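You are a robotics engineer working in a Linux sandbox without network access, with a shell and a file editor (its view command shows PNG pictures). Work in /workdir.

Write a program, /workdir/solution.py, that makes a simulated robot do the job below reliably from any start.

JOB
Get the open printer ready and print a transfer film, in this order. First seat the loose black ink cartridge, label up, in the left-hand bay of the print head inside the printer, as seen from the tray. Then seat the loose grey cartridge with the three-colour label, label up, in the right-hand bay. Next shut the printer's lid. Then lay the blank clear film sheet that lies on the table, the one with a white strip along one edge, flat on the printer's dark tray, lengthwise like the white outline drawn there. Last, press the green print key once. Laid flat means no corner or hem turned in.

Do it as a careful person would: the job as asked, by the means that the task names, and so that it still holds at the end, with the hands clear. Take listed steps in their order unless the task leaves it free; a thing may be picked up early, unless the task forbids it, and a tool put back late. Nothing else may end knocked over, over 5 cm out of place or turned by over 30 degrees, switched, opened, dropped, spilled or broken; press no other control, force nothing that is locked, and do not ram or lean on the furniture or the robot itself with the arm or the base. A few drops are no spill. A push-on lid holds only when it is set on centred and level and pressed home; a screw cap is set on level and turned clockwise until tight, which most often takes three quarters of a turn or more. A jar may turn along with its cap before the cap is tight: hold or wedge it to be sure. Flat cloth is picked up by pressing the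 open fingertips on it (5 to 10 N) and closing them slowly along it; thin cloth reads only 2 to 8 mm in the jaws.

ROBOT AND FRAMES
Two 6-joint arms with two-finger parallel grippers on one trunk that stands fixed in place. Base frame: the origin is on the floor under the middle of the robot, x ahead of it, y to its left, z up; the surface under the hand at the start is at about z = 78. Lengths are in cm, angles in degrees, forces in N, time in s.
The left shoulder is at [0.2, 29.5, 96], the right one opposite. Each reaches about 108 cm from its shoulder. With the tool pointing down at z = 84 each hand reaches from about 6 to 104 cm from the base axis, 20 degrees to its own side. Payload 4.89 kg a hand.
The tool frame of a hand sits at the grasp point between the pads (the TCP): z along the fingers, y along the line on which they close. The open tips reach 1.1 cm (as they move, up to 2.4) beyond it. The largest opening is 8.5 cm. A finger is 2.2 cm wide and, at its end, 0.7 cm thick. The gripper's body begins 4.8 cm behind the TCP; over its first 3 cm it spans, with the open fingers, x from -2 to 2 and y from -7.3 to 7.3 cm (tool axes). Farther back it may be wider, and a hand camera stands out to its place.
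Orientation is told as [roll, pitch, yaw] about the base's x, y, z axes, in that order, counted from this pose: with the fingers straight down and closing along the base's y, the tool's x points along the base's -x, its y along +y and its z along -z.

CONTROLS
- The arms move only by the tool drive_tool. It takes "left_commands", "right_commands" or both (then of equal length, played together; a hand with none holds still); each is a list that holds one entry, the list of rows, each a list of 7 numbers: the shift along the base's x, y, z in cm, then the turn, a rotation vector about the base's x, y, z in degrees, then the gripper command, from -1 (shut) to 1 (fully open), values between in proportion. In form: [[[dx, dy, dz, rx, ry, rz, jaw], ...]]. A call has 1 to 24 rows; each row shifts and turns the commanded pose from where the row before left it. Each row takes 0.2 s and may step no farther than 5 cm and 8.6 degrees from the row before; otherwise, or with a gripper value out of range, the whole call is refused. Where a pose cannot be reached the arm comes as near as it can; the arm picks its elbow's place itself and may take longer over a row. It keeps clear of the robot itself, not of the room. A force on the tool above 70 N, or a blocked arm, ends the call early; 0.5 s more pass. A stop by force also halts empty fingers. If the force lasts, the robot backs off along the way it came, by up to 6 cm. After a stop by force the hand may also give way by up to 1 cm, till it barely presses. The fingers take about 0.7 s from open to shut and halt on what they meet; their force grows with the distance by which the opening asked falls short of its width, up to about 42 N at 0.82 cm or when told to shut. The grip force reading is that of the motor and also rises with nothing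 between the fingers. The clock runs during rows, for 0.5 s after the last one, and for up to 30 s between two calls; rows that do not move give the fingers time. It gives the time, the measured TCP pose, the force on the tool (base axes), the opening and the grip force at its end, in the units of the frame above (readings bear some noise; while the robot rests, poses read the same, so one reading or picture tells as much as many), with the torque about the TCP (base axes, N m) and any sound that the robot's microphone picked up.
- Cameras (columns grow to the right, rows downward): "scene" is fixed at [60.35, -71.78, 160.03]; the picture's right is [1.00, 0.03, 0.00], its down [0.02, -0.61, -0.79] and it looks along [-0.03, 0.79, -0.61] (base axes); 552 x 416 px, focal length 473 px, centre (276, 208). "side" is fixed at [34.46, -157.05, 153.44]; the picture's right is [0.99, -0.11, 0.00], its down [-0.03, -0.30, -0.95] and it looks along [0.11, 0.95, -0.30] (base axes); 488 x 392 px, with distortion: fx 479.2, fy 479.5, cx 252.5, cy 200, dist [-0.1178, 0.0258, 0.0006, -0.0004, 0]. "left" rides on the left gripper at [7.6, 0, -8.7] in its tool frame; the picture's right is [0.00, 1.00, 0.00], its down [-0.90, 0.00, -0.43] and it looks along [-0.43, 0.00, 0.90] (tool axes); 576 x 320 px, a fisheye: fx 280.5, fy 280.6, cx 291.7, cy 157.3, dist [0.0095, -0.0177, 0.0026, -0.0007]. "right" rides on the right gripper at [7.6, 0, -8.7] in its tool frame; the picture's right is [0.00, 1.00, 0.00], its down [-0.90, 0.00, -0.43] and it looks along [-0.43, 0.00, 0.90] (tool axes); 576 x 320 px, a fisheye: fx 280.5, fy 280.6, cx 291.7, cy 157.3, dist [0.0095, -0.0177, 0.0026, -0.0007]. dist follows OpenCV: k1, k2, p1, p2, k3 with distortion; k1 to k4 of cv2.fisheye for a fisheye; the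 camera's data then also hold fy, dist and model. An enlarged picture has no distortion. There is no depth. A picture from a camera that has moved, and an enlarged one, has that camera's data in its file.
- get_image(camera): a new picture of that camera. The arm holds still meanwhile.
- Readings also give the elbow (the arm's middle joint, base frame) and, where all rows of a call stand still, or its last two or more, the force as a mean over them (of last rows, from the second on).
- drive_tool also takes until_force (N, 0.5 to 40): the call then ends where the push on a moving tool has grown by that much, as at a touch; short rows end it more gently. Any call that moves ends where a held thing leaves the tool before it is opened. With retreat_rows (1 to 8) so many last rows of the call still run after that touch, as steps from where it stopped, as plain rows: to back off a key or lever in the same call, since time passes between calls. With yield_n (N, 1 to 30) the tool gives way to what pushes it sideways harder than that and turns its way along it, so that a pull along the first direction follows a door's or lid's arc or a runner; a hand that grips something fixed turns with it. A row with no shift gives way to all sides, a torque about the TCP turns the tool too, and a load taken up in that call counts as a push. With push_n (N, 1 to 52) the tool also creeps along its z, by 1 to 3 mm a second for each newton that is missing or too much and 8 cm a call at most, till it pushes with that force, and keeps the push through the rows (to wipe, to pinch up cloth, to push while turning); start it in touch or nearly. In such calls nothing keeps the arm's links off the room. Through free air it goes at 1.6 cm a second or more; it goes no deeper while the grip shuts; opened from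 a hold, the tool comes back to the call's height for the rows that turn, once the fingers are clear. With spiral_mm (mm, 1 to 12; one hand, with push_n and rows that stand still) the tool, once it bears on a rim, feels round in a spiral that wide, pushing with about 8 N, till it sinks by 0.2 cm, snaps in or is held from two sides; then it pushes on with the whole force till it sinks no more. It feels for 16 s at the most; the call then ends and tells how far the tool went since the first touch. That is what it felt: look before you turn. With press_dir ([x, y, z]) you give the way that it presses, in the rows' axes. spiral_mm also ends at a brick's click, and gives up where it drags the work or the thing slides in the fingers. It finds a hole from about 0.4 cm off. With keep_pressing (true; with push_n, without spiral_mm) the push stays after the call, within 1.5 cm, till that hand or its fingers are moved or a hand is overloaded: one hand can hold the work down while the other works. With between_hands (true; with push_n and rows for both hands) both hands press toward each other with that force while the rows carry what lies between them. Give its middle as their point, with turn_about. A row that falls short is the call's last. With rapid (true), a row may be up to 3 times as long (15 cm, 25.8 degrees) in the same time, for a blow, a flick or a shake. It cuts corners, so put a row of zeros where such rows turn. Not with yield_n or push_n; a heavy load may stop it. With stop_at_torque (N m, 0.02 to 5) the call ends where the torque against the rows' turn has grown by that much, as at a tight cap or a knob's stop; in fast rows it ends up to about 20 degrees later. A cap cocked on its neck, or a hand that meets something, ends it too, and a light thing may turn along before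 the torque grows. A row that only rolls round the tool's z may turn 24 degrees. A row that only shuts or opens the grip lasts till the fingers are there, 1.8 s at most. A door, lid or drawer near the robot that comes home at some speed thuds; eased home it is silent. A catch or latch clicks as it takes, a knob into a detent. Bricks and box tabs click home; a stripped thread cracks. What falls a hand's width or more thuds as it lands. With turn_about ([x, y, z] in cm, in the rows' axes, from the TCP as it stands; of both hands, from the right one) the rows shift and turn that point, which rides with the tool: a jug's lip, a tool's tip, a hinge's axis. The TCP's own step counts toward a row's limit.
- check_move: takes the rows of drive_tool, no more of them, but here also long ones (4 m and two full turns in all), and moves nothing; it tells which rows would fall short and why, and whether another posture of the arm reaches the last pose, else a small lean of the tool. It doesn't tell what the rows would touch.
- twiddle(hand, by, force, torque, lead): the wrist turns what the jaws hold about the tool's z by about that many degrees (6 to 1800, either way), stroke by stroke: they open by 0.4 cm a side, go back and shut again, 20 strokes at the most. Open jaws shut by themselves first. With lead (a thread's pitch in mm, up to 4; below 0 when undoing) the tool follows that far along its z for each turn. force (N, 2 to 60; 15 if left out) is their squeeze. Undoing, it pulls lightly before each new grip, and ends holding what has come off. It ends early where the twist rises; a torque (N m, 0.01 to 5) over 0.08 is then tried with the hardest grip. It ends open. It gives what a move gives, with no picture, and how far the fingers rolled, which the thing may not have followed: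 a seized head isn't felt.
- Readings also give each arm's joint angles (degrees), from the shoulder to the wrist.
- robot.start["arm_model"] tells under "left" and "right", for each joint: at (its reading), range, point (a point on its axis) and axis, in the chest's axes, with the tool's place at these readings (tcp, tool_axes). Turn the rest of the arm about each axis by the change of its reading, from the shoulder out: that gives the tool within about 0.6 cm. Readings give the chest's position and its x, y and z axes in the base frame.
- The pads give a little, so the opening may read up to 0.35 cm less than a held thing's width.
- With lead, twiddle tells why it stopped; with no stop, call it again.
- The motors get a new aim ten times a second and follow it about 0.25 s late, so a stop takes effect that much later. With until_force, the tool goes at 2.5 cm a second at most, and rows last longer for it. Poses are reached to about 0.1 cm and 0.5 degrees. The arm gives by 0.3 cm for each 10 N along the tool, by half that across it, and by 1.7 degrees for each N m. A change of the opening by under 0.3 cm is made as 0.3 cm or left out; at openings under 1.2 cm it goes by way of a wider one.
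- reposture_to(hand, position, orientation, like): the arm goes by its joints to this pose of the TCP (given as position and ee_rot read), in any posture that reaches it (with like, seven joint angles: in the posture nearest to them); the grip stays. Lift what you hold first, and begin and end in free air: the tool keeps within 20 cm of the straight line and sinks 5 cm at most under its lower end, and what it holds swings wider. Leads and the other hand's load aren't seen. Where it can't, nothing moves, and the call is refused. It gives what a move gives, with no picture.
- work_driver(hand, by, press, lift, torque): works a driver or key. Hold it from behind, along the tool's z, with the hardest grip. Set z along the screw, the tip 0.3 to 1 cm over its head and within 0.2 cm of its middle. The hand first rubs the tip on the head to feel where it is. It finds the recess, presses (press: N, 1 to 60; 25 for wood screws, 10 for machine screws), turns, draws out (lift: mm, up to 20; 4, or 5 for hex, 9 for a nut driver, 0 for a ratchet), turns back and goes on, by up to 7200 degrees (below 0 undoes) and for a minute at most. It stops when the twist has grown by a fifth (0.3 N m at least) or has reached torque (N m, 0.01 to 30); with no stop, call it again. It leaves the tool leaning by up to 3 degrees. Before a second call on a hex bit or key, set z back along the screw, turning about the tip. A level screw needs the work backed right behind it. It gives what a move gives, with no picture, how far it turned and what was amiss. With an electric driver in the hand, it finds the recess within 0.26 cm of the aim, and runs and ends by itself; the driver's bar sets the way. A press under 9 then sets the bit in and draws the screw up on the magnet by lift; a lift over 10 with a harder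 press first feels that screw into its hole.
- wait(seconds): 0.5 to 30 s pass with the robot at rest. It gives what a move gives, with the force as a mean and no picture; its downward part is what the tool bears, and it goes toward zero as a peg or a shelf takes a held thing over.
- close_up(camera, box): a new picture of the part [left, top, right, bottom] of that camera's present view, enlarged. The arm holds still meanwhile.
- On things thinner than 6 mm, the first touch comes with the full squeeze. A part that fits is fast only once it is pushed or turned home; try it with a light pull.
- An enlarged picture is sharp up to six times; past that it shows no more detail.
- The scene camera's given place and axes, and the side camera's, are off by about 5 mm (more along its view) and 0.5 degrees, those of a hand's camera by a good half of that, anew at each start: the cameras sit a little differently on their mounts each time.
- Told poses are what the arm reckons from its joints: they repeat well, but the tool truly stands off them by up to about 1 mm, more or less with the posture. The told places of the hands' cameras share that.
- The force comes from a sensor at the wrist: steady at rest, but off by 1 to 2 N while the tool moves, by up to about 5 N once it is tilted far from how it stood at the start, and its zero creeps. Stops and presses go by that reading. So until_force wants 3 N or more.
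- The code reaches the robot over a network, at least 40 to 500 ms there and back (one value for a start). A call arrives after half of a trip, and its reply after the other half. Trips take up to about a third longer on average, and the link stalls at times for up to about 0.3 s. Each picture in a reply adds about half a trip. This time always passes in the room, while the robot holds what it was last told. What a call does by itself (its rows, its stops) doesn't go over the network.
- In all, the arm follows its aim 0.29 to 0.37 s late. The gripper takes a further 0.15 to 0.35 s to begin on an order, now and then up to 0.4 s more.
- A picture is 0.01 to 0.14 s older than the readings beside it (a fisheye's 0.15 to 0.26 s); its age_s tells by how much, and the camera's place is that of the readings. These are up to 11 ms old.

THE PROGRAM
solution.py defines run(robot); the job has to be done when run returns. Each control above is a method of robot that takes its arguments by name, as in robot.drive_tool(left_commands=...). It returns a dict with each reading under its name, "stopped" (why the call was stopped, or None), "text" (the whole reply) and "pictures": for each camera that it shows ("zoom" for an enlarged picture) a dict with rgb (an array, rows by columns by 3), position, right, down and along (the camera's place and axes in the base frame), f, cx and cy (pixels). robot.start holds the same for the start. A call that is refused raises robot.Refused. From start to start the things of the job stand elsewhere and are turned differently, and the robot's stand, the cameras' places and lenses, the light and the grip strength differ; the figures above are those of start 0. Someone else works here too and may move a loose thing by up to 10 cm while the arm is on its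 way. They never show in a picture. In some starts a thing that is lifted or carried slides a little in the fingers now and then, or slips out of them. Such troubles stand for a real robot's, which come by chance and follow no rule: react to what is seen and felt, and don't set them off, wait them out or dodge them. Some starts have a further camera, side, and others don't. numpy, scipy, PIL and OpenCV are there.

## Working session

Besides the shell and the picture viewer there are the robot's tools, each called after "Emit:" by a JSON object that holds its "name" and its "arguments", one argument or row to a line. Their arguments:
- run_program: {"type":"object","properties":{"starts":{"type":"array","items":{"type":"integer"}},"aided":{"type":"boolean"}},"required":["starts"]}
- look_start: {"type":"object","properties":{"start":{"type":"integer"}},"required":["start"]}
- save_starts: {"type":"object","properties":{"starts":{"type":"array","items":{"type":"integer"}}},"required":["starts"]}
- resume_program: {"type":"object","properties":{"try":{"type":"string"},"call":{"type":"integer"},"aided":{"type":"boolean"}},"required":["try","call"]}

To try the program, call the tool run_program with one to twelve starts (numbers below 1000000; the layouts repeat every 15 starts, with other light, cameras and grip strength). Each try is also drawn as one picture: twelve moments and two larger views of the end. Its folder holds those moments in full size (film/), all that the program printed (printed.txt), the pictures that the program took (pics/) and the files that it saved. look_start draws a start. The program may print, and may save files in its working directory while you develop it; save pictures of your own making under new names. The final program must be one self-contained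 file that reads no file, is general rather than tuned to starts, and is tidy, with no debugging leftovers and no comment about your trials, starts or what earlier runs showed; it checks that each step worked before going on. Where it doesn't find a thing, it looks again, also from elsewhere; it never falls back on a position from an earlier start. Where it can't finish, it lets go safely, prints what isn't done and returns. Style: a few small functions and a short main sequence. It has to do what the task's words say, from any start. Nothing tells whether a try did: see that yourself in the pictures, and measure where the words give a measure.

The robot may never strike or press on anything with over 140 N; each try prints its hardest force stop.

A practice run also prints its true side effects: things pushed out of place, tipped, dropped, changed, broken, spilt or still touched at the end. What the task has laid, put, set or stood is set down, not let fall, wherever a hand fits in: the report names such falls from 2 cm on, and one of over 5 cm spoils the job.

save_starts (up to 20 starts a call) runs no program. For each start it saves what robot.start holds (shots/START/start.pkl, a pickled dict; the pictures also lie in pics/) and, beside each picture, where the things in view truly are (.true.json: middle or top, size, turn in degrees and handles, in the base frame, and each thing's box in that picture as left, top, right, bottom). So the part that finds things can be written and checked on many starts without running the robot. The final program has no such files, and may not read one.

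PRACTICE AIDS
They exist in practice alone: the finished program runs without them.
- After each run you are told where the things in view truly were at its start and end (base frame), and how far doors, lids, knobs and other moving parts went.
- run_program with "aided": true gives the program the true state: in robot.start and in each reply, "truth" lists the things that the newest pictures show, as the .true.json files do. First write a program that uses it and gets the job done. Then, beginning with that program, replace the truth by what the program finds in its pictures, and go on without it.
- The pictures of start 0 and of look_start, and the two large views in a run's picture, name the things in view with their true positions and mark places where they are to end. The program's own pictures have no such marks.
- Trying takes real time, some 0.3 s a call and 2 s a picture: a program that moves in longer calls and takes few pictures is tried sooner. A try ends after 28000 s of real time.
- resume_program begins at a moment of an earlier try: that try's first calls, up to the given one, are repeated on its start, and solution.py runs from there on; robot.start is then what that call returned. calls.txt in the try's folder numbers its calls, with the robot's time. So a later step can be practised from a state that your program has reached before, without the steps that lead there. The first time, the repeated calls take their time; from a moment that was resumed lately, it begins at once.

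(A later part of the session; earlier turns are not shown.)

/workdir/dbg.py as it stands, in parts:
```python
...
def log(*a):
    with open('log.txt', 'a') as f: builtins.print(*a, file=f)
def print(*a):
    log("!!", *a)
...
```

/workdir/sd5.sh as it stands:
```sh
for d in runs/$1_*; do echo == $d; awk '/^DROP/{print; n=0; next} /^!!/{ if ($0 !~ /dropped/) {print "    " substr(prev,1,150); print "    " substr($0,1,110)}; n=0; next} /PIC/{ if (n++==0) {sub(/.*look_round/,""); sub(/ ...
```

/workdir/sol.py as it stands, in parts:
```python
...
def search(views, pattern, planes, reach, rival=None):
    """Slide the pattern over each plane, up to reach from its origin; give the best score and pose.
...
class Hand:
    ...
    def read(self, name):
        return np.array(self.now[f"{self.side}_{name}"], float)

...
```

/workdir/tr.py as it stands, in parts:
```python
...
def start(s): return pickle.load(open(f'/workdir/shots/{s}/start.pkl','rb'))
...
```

View /workdir/runs/026_start51/film.png

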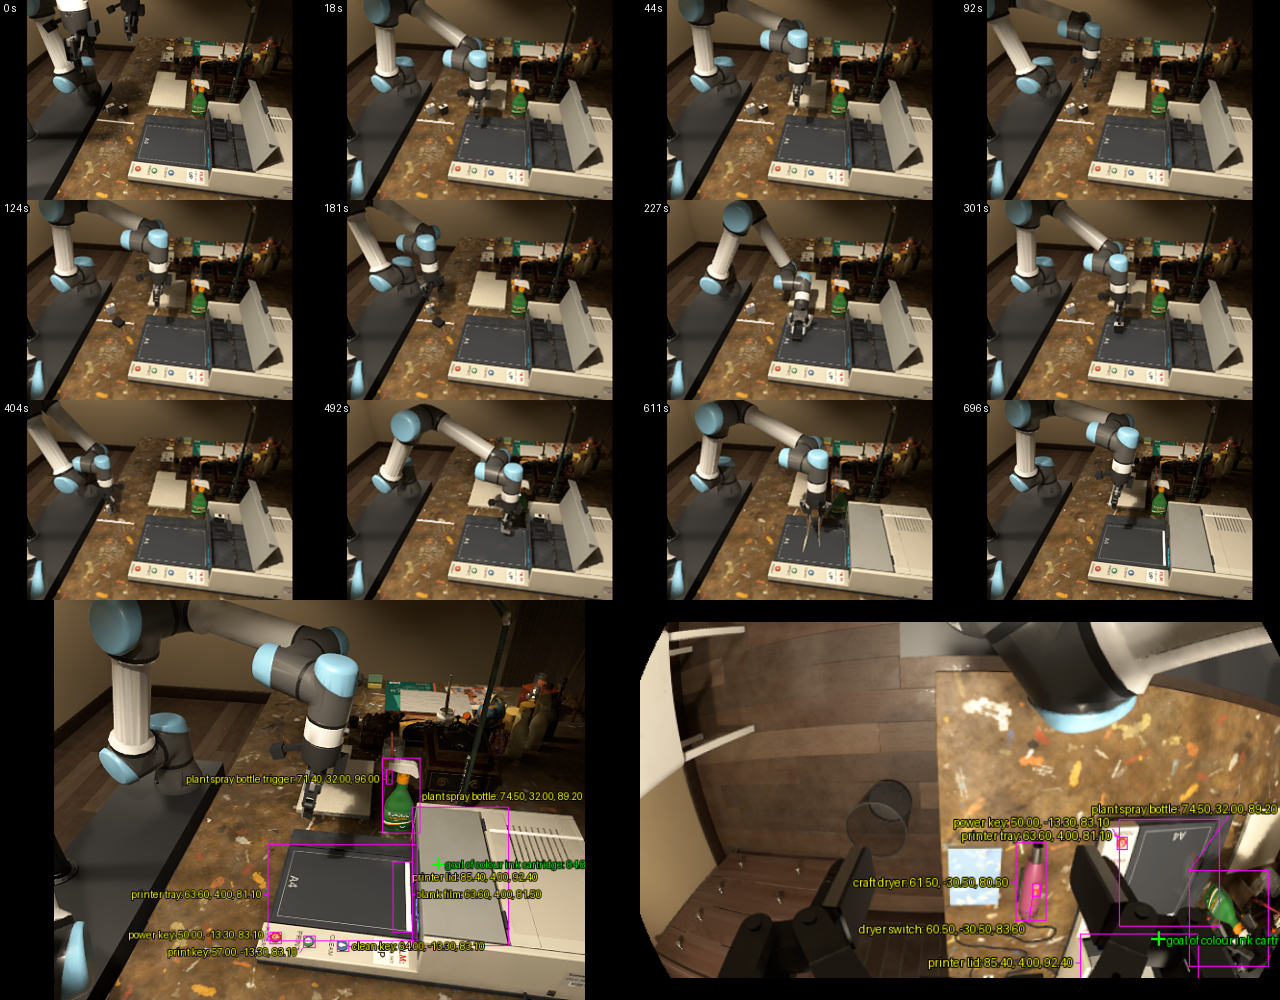

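```bash
cd /workdir && grep -B32 -m1 "^!!" runs/026_start43/log.txt | cut -c1-220 | sed 's/seat_cartridge\///; s/(.blank.*//'; grep "search.*find_standing" runs/026_start4[347]/log.txt | cut -c1-170 | sed 's/seat_cartridge\/find_cartridge\///'
```

```text
carry_to_bay/touch/toward t 157.0 [89.81, 13.03, 92.07] [-0.3, -6.9, -0.1] F [0.6, -0.7, 1.3] w 2.6 j7 10.4 stopped in row 7 (left hand): the force on the tool changed by as much as was asked; the commande
carry_to_bay/grip t 163.2 [90.08, 13.16, 89.74] [-0.2, -7.8, -0.1] F [0.1, 0.1, 0.9] w 2.6 j7 10.5 stopped in row 3 (left hand): it sank and bears again, or is held from two sides; the commanded pose is no
carry_to_bay/grip t 164.8 [90.07, 13.01, 89.71] [-0.1, -7.8, 0.1] F [-0.3, -2.2, -0.4] w 4.12 j7 10.7 
carry_to_bay/go/toward t 166.6 [90.09, 13.19, 94.2] [-0.2, -7.8, 0.0] F [0.2, 1.2, 0.0] w 4.17 j7 10.4 
carry_to_bay/grip t 168.7 [90.09, 13.18, 94.19] [-0.2, -7.8, -0.1] F [0.2, 1.1, 0.0] w 8.48 j7 10.5 
is_seated/look_into/look/toward t 170.1 [89.89, 12.97, 98.71] [0.1, -10.4, -0.1] F [0.0, 0.5, -0.4] w 8.48 j7 10.7 
  PIC 24 is_seated/look_into ('black ', [89.9, 13.1, 86.9], -90.0, 0) ('colour', [44.7, 37.9, 80.9], 104.0, 0) 
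  search is_seated/search_label 0.90 [90.01 13.07 90.08] [ 0.  0. -0.] 0.0s
go/toward t 174.8 [60.65, 3.92, 103.79] [-0.1, -0.4, 0.0] F [0.7, 0.1, -0.8] w 8.48 j7 23.3 
find_cartridge/look_round/look/toward t 177.0 [43.54, 17.34, 113.75] [17.8, 10.2, 0.4] F [1.3, -0.4, 0.3] w 8.48 j7 23.4 
  PIC 25 find_cartridge/look_round ('black ', [89.9, 13.1, 86.9], -90.0, 0) ('colour', [44.7, 37.9, 80.9], 104.0, 0) 
find_cartridge/look_round/look/toward t 181.3 [43.5, 36.6, 113.74] [-17.9, 9.5, 0.0] F [0.6, 0.6, -0.9] w 8.48 j7 -22.1 
  PIC 26 find_cartridge/look_round ('black ', [89.9, 13.1, 86.9], -90.0, 0) ('colour', [44.7, 37.9, 80.9], 104.0, 0) 
find_cartridge/look_round/look/toward t 184.9 [43.74, 26.9, 115.29] [-0.2, 10.3, 0.1] F [-0.5, 0.3, 0.1] w 8.48 j7 2.2 
  PIC 27 find_cartridge/look_round ('black ', [89.9, 13.1, 86.9], -90.0, 0) ('colour', [44.7, 37.9, 80.9], 104.0, 0) 
  search find_cartridge/find_standing/search_label 0.61 [45.04 37.87 83.8 ] [   0.    0. -170.] 241.3s
  fit find_cartridge/find_standing [45.01 37.9  83.79] [   0.      0.   -166.57] share 0.93 
find_cartridge/look_round/look/toward t 219.0 [48.95, 32.61, 99.79] [17.9, 10.3, -0.2] F [-0.1, -0.4, 0.5] w 8.48 j7 4.1 
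  PIC 28 find_cartridge/look_round ('black ', [89.9, 13.1, 86.9], -90.0, 0) ('colour', [44.7, 37.9, 80.9], 104.0, 0) 
find_cartridge/look_round/look/toward t 223.2 [48.93, 43.17, 99.79] [-17.7, 9.7, 0.4] F [0.9, -0.2, -1.2] w 8.48 j7 -26.4 
  PIC 29 find_cartridge/look_round ('black ', [89.9, 13.1, 86.9], -90.0, 0) ('colour', [44.7, 37.9, 80.9], 104.0, 0) 
find_cartridge/look_round/look/toward t 226.8 [49.21, 38.0, 100.61] [-0.3, 10.1, 0.1] F [-0.2, -0.2, -0.1] w 8.48 j7 -11.4 
  PIC 30 find_cartridge/look_round ('black ', [89.9, 13.1, 86.9], -90.0, 0) ('colour', [44.7, 37.9, 80.9], 104.0, 0) 
  search find_cartridge/find_standing/search_label 0.72 [45.01 37.9  83.8 ] [   0.    0. -170.] 7.8s
  fit find_cartridge/find_standing [45.   37.84 83.8 ] [   0.      0.   -166.26] share 1.00 
carry_to_bay/grasp/go/toward t 240.3 [45.38, 37.88, 95.47] [-0.1, -13.9, -160.5] F [0.8, -0.1, -0.1] w 5.99 j7 -175.2 
carry_to_bay/grasp/look/toward t 254.3 [45.35, 37.93, 89.5] [0.5, -14.4, -172.5] F [0.8, -0.4, -0.9] w 5.99 j7 174.4 
  PIC 31 carry_to_bay/grasp ('black ', [89.9, 13.1, 86.9], -90.0, 0) ('colour', [44.7, 37.9, 80.9], 104.0, 0) 
  search carry_to_bay/grasp/search_label 0.79 [44.8  37.79 83.8 ] [   0.      0.   -166.26] 0.0s
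  fit carry_to_bay/grasp [44.77 37.8  83.8 ] [   0.      0.   -166.28] share 1.00 
carry_to_bay/grasp/take/go/toward t 269.6 [44.87, 37.96, 89.46] [0.0, -14.3, -159.9] F [0.8, -0.4, 0.0] w 4.4 j7 -175.0 
carry_to_bay/grasp/take/touch/toward t 316.3 [44.91, 37.94, 85.84] [-0.5, -14.6, 67.5] F [-0.3, -0.9, 0.2] w 4.4 j7 60.5 stopped in row 24 (left hand): the force on the tool changed by as much as was asked
!! seat_cartridge: the fingers met something on their way down
runs/026_start43/log.txt:  search find_standing/search_label 0.67 [46.55 30.05 83.8 ] [  0.   0. -50.] 246.9s
runs/026_start43/log.txt:  search find_standing/search_label 0.83 [46.54 30.07 83.8 ] [  0.   0. -50.] 13.8s
runs/026_start43/log.txt:  search find_standing/search_label 0.61 [45.04 37.87 83.8 ] [   0.    0. -170.] 241.3s
runs/026_start43/log.txt:  search find_standing/search_label 0.72 [45.01 37.9  83.8 ] [   0.    0. -170.] 7.8s
runs/026_start43/log.txt:  search find_standing/search_label 0.67 [45.06 37.68 83.8 ] [   0.    0. -150.] 63.1s
runs/026_start43/log.txt:  search find_standing/search_label 0.74 [45.09 37.71 83.8 ] [   0.    0. -150.] 2.9s
runs/026_start43/log.txt:  search find_standing/search_label 0.57 [79.72  3.99 87.1 ] [0. 0. 0.] 41.7s
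runs/026_start43/log.txt:  search find_standing/search_label 0.70 [79.73  3.95 87.1 ] [0. 0. 0.] 2.9s
runs/026_start44/log.txt:  search find_standing/search_label 0.61 [30.12 16.37 83.8 ] [   0.    0. -170.] 248.2s
runs/026_start44/log.txt:  search find_standing/search_label 0.78 [30.13 16.36 83.8 ] [   0.    0. -170.] 14.3s
runs/026_start44/log.txt:  search find_standing/search_label 0.82 [28.18 32.94 83.8 ] [  0.   0. 180.] 227.7s
runs/026_start44/log.txt:  search find_standing/search_label 0.88 [28.21 32.95 83.8 ] [  0.   0. 180.] 8.1s
runs/026_start47/log.txt:  search find_standing/search_label 0.71 [39.95 34.75 83.8 ] [ 0.  0. 70.] 239.8s
runs/026_start47/log.txt:  search find_standing/search_label 0.85 [39.93 34.79 83.8 ] [ 0.  0. 70.] 3.3s
runs/026_start47/log.txt:  search find_standing/search_label 0.61 [36.   16.55 83.8 ] [ 0.  0. 60.] 235.5s
runs/026_start47/log.txt:  search find_standing/search_label 0.73 [35.96 16.49 83.8 ] [ 0.  0. 60.] 7.2s
```

```bash
cd /workdir && python3 - <<'E'
import glob,re
import numpy as np
T,F=[],[]
for d in sorted(glob.glob('runs/02[1456]_start*')):
    L=open(d+'/log.txt').read().split('\n'); tr=None
    for i,l in enumerate(L):
        if 'PIC' in l:
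            tr=[(eval(a),int(c)) for a,b,c in re.findall(r"\('(?:black |colour)', (\[.*?\]), (\S+), (\d+)\)",l)]
        m=re.search(r'search \S*?(find_fallen/)?find_standing/search_label (-?\d\.\d\d) \[\s*(\S+)\s+(\S+)\s+(\S+?)\s*\]',l)
        if m and tr:
            sh=float(re.search(r'share (\S+)',L[i+1])[1]); p=np.array([float(m[3]),float(m[4])])
            ok=any(np.linalg.norm(p-c[:2])<1.2 and t<30 for c,t in tr)
            (T if ok else F).append((float(m[2]),sh,d[5:],i,bool(m[1])))
T.sort(); F.sort(reverse=True)
print(len(T),T[:25]); print(len(F),F[:25])
E
python3 - <<'E'
import pickle,glob
f=glob.glob('/workdir/shots/*/start.pkl')[0]
s=pickle.load(open(f,'rb'))
print([j['range'] for j in s['arm_model']['left']['joints']] if 'joints' in s['arm_model']['left'] else s['arm_model']['left'])
E
```

```text
272 [(0.38, 0.82, '025_start8', 335, False), (0.41, 0.75, '025_start9', 725, False), (0.45, 0.79, '024_start0', 339, False), (0.49, 0.77, '025_start7', 542, False), (0.49, 0.78, '025_start10', 649, False), (0.49, 0.83, '025_start10', 786, False), (0.56, 0.81, '024_start5', 182, False), (0.57, 0.82, '021_start35', 95, False), (0.57, 0.94, '026_start43', 165, False), (0.61, 0.75, '026_start47', 93, False), (0.61, 0.77, '025_start11', 594, False), (0.61, 0.82, '026_start44', 33, False), (0.61, 0.93, '026_start43', 94, False), (0.62, 0.76, '025_start10', 605, False), (0.62, 0.97, '025_start8', 247, False), (0.63, 0.76, '021_start41', 94, False), (0.63, 0.82, '026_start50', 93, False), (0.63, 0.89, '025_start11', 537, False), (0.64, 0.89, '024_start5', 190, False), (0.65, 0.81, '021_start32', 218, False), (0.66, 0.76, '024_start2', 136, False), (0.66, 0.89, '026_start50', 101, False), (0.66, 0.99, '025_start8', 203, False), (0.67, 0.88, '025_start8', 378, False), (0.67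, 0.91, '026_start43', 121, False)]
330 [(0.6, 0.44, '025_start10', 886, True), (0.6, 0.42, '025_start9', 747, True), (0.59, 0.44, '025_start9', 827, True), (0.59, 0.42, '025_start9', 648, True), (0.58, 0.42, '025_start9', 638, True), (0.58, 0.42, '025_start9', 634, False), (0.58, 0.42, '025_start10', 876, True), (0.58, 0.42, '025_start10', 872, False), (0.58, 0.42, '024_start2', 226, True), (0.58, 0.42, '024_start2', 194, True), (0.57, 0.42, '025_start9', 487, True), (0.57, 0.42, '025_start9', 483, False), (0.56, 0.45, '025_start9', 584, True), (0.56, 0.42, '025_start9', 817, True), (0.56, 0.42, '025_start9', 813, False), (0.55, 0.44, '024_start4', 296, True), (0.55, 0.44, '024_start4', 292, False), (0.55, 0.42, '025_start9', 497, True), (0.55, 0.42, '024_start4', 338, True), (0.55, 0.42, '024_start2', 216, True), (0.55, 0.42, '024_start2', 212, False), (0.55, 0.42, '024_start2', 184, True), (0.55, 0.42, '024_start2', 180, False), (0.54, 0.49, '025_start7', 588, True), (0.54, 0.42, '025_start9', 616, True)]
{'at': [22.13, -11.33, 0.0, 76.73, 65.44, 90.03, 22.13], 'range': [[-170.0, 170.0], [-95.0, 112.0], [0.0, 0.0], [2.0, 164.0], [-66.0, 273.0], [-170.0, 170.0], [-175.0, 175.0]], 'point': [[6.0, 42.0, 0.0], [0.8, 29.22, 0.0], [0.8, 29.22, 0.0], [-2.0, 44.5, 41.67], [31.02, 31.07, 57.99], [26.23, 19.31, 57.99], [35.51, 15.54, 48.0]], 'axis': [[0.0, 0.0, -1.0], [0.3766, 0.9264, 0.0], [0.0, 0.0, 0.0], [0.3766, 0.9264, 0.0], [-0.3766, -0.9264, 0.0], [0.9264, -0.3766, 0.0008], [-0.0009, -0.0001, 1.0]], 'slides': [False, False, False, False, False, False, False], 'tcp': [35.52, 15.55, 33.8], 'tool_axes': [[-1.0, -0.0001, -0.0009], [-0.0001, 1.0, 0.0001], [0.0009, 0.0001, -1.0]]}
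```

```bash
cd /workdir && for x in 025_start8:335 025_start9:725 024_start0:339 025_start7:542 025_start10:649 025_start10:786 024_start5:182 021_start35:95; do d=${x%:*}; n=${x#*:}; echo "-- $x"; sed -n "$((n)),$((n+2))p" runs/$d/log.txt | sed 's/seat_cartridge\/find_cartridge\///; s/(.blank.*//' | cut -c1-150; done; python3 - <<'E'
import glob,re
import numpy as np
F=[]
for d in sorted(glob.glob('/workdir/runs/02[1456]_start*')):
    L=open(d+'/log.txt').read().split('\n'); tr=None
    for i,l in enumerate(L):
        if 'PIC' in l:
            tr=[(eval(a),int(c)) for a,b,c in re.findall(r"\('(?:black |colour)', (\[.*?\]), (\S+), (\d+)\)",l)]
        m=re.search(r'search \S*?(find_fallen/)?find_standing/search_label (-?\d\.\d\d) \[\s*(\S+)\s+(\S+)\s+(\S+?)\s*\]',l)
        if m and tr:
            sh=float(re.search(r'share (\S+)',L[i+1])[1]); p=np.array([float(m[3]),float(m[4])])
            if not any(np.linalg.norm(p-c[:2])<1.2 and t<30 for c,t in tr): F.append((sh,float(m[2]),d[-12:],i))
print(sorted(F,reverse=True)[:14])
E
```

```text
-- 025_start8:335
  PIC 81 look_round ('black ', [84.7, 13.0, 86.9], -90.0, 0) ('colour', [64.9, 4.0, 83.8], -79.0, 90) 
  search find_standing/search_label 0.38 [84.74 13.04 89.8 ] [  0.   0. 180.] 63.5s
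  fit find_standing [84.95 13.12 89.87] [  0.     0.   179.86] share 0.82 
-- 025_start9:725
  PIC 158 look_round ('black ', [84.8, 13.0, 86.9], -90.0, 0) ('colour', [64.9, -1.7, 82.8], -119.0, 90) 
  search find_standing/search_label 0.41 [84.99 12.96 89.8 ] [  0.   0. 180.] 44.1s
  fit find_standing [85.18 13.01 89.84] [   0.      0.   -179.85] share 0.75 
-- 024_start0:339
  PIC 76 look_round ('black ', [84.7, 12.9, 86.9], -90.0, 0) ('colour', [67.9, 4.2, 83.8], -95.0, 90) 
  search find_standing/search_label 0.45 [84.9  12.86 89.8 ] [  0.   0. 180.] 41.2s
  fit find_standing [85.1  12.9  89.78] [   0.      0.   -179.74] share 0.79 
-- 025_start7:542
  PIC 122 look_round ('black ', [84.7, 18.0, 86.9], -90.0, 0) ('colour', [75.9, 4.0, 83.8], -159.0, 90) 
  search find_standing/search_label 0.49 [84.64 17.93 89.8 ] [  0.   0. 180.] 77.1s
  fit find_standing [84.81 17.94 89.79] [  0.     0.   179.99] share 0.77 
-- 025_start10:649
  PIC 144 look_round ('black ', [89.9, 18.0, 86.9], -90.0, 0) ('colour', [72.8, 11.3, 83.8], -131.0, 90) 
  search find_standing/search_label 0.49 [89.73 17.87 89.8 ] [  0.   0. 180.] 42.8s
  fit find_standing [89.93 17.87 89.82] [   0.      0.   -179.66] share 0.78 
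-- 025_start10:786
  PIC 173 look_round ('black ', [89.9, 18.0, 86.9], -90.0, 0) ('colour', [68.2, 9.1, 83.8], -111.0, 90) 
  search find_standing/search_label 0.49 [89.78 17.83 89.8 ] [  0.   0. 180.] 42.2s
  fit find_standing [89.94 17.86 89.83] [   0.      0.   -179.99] share 0.83 
-- 024_start5:182
  PIC 44 look_round ('black ', [89.8, 18.1, 86.9], -90.0, 0) ('colour', [31.8, 19.5, 80.9], -94.0, 1) 
  search find_standing/search_label 0.56 [31.66 19.46 83.8 ] [0. 0. 0.] 130.1s
  fit find_standing [31.6  19.37 83.66] [ 0.    0.   -3.37] share 0.81 
-- 021_start35:95
  PIC 27 look_round ('black ', [89.9, 18.1, 86.9], -90.0, 0) ('colour', [31.8, 19.5, 80.9], -94.0, 1) 
  search find_standing/search_label 0.57 [31.68 19.74 83.8 ] [  0.   0. -10.] 173.3s
  fit find_standing [31.69 19.64 83.63] [ 0.    0.   -5.39] share 0.82 
[(0.62, 0.38, '/021_start32', 115), (0.62, 0.36, '/021_start32', 111), (0.61, 0.38, 's/024_start5', 82), (0.61, 0.34, 's/024_start0', 351), (0.61, 0.34, '/025_start10', 653), (0.61, 0.31, 's/025_start8', 347), (0.61, 0.29, '/025_start10', 651), (0.6, 0.34, '/025_start10', 798), (0.6, 0.34, '/025_start10', 661), (0.58, 0.48, 's/025_start6', 80), (0.58, 0.48, 's/025_start6', 78), (0.58, 0.45, 's/025_start7', 556), (0.57, 0.34, 's/024_start0', 353), (0.57, 0.31, 's/024_start0', 341)]
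```

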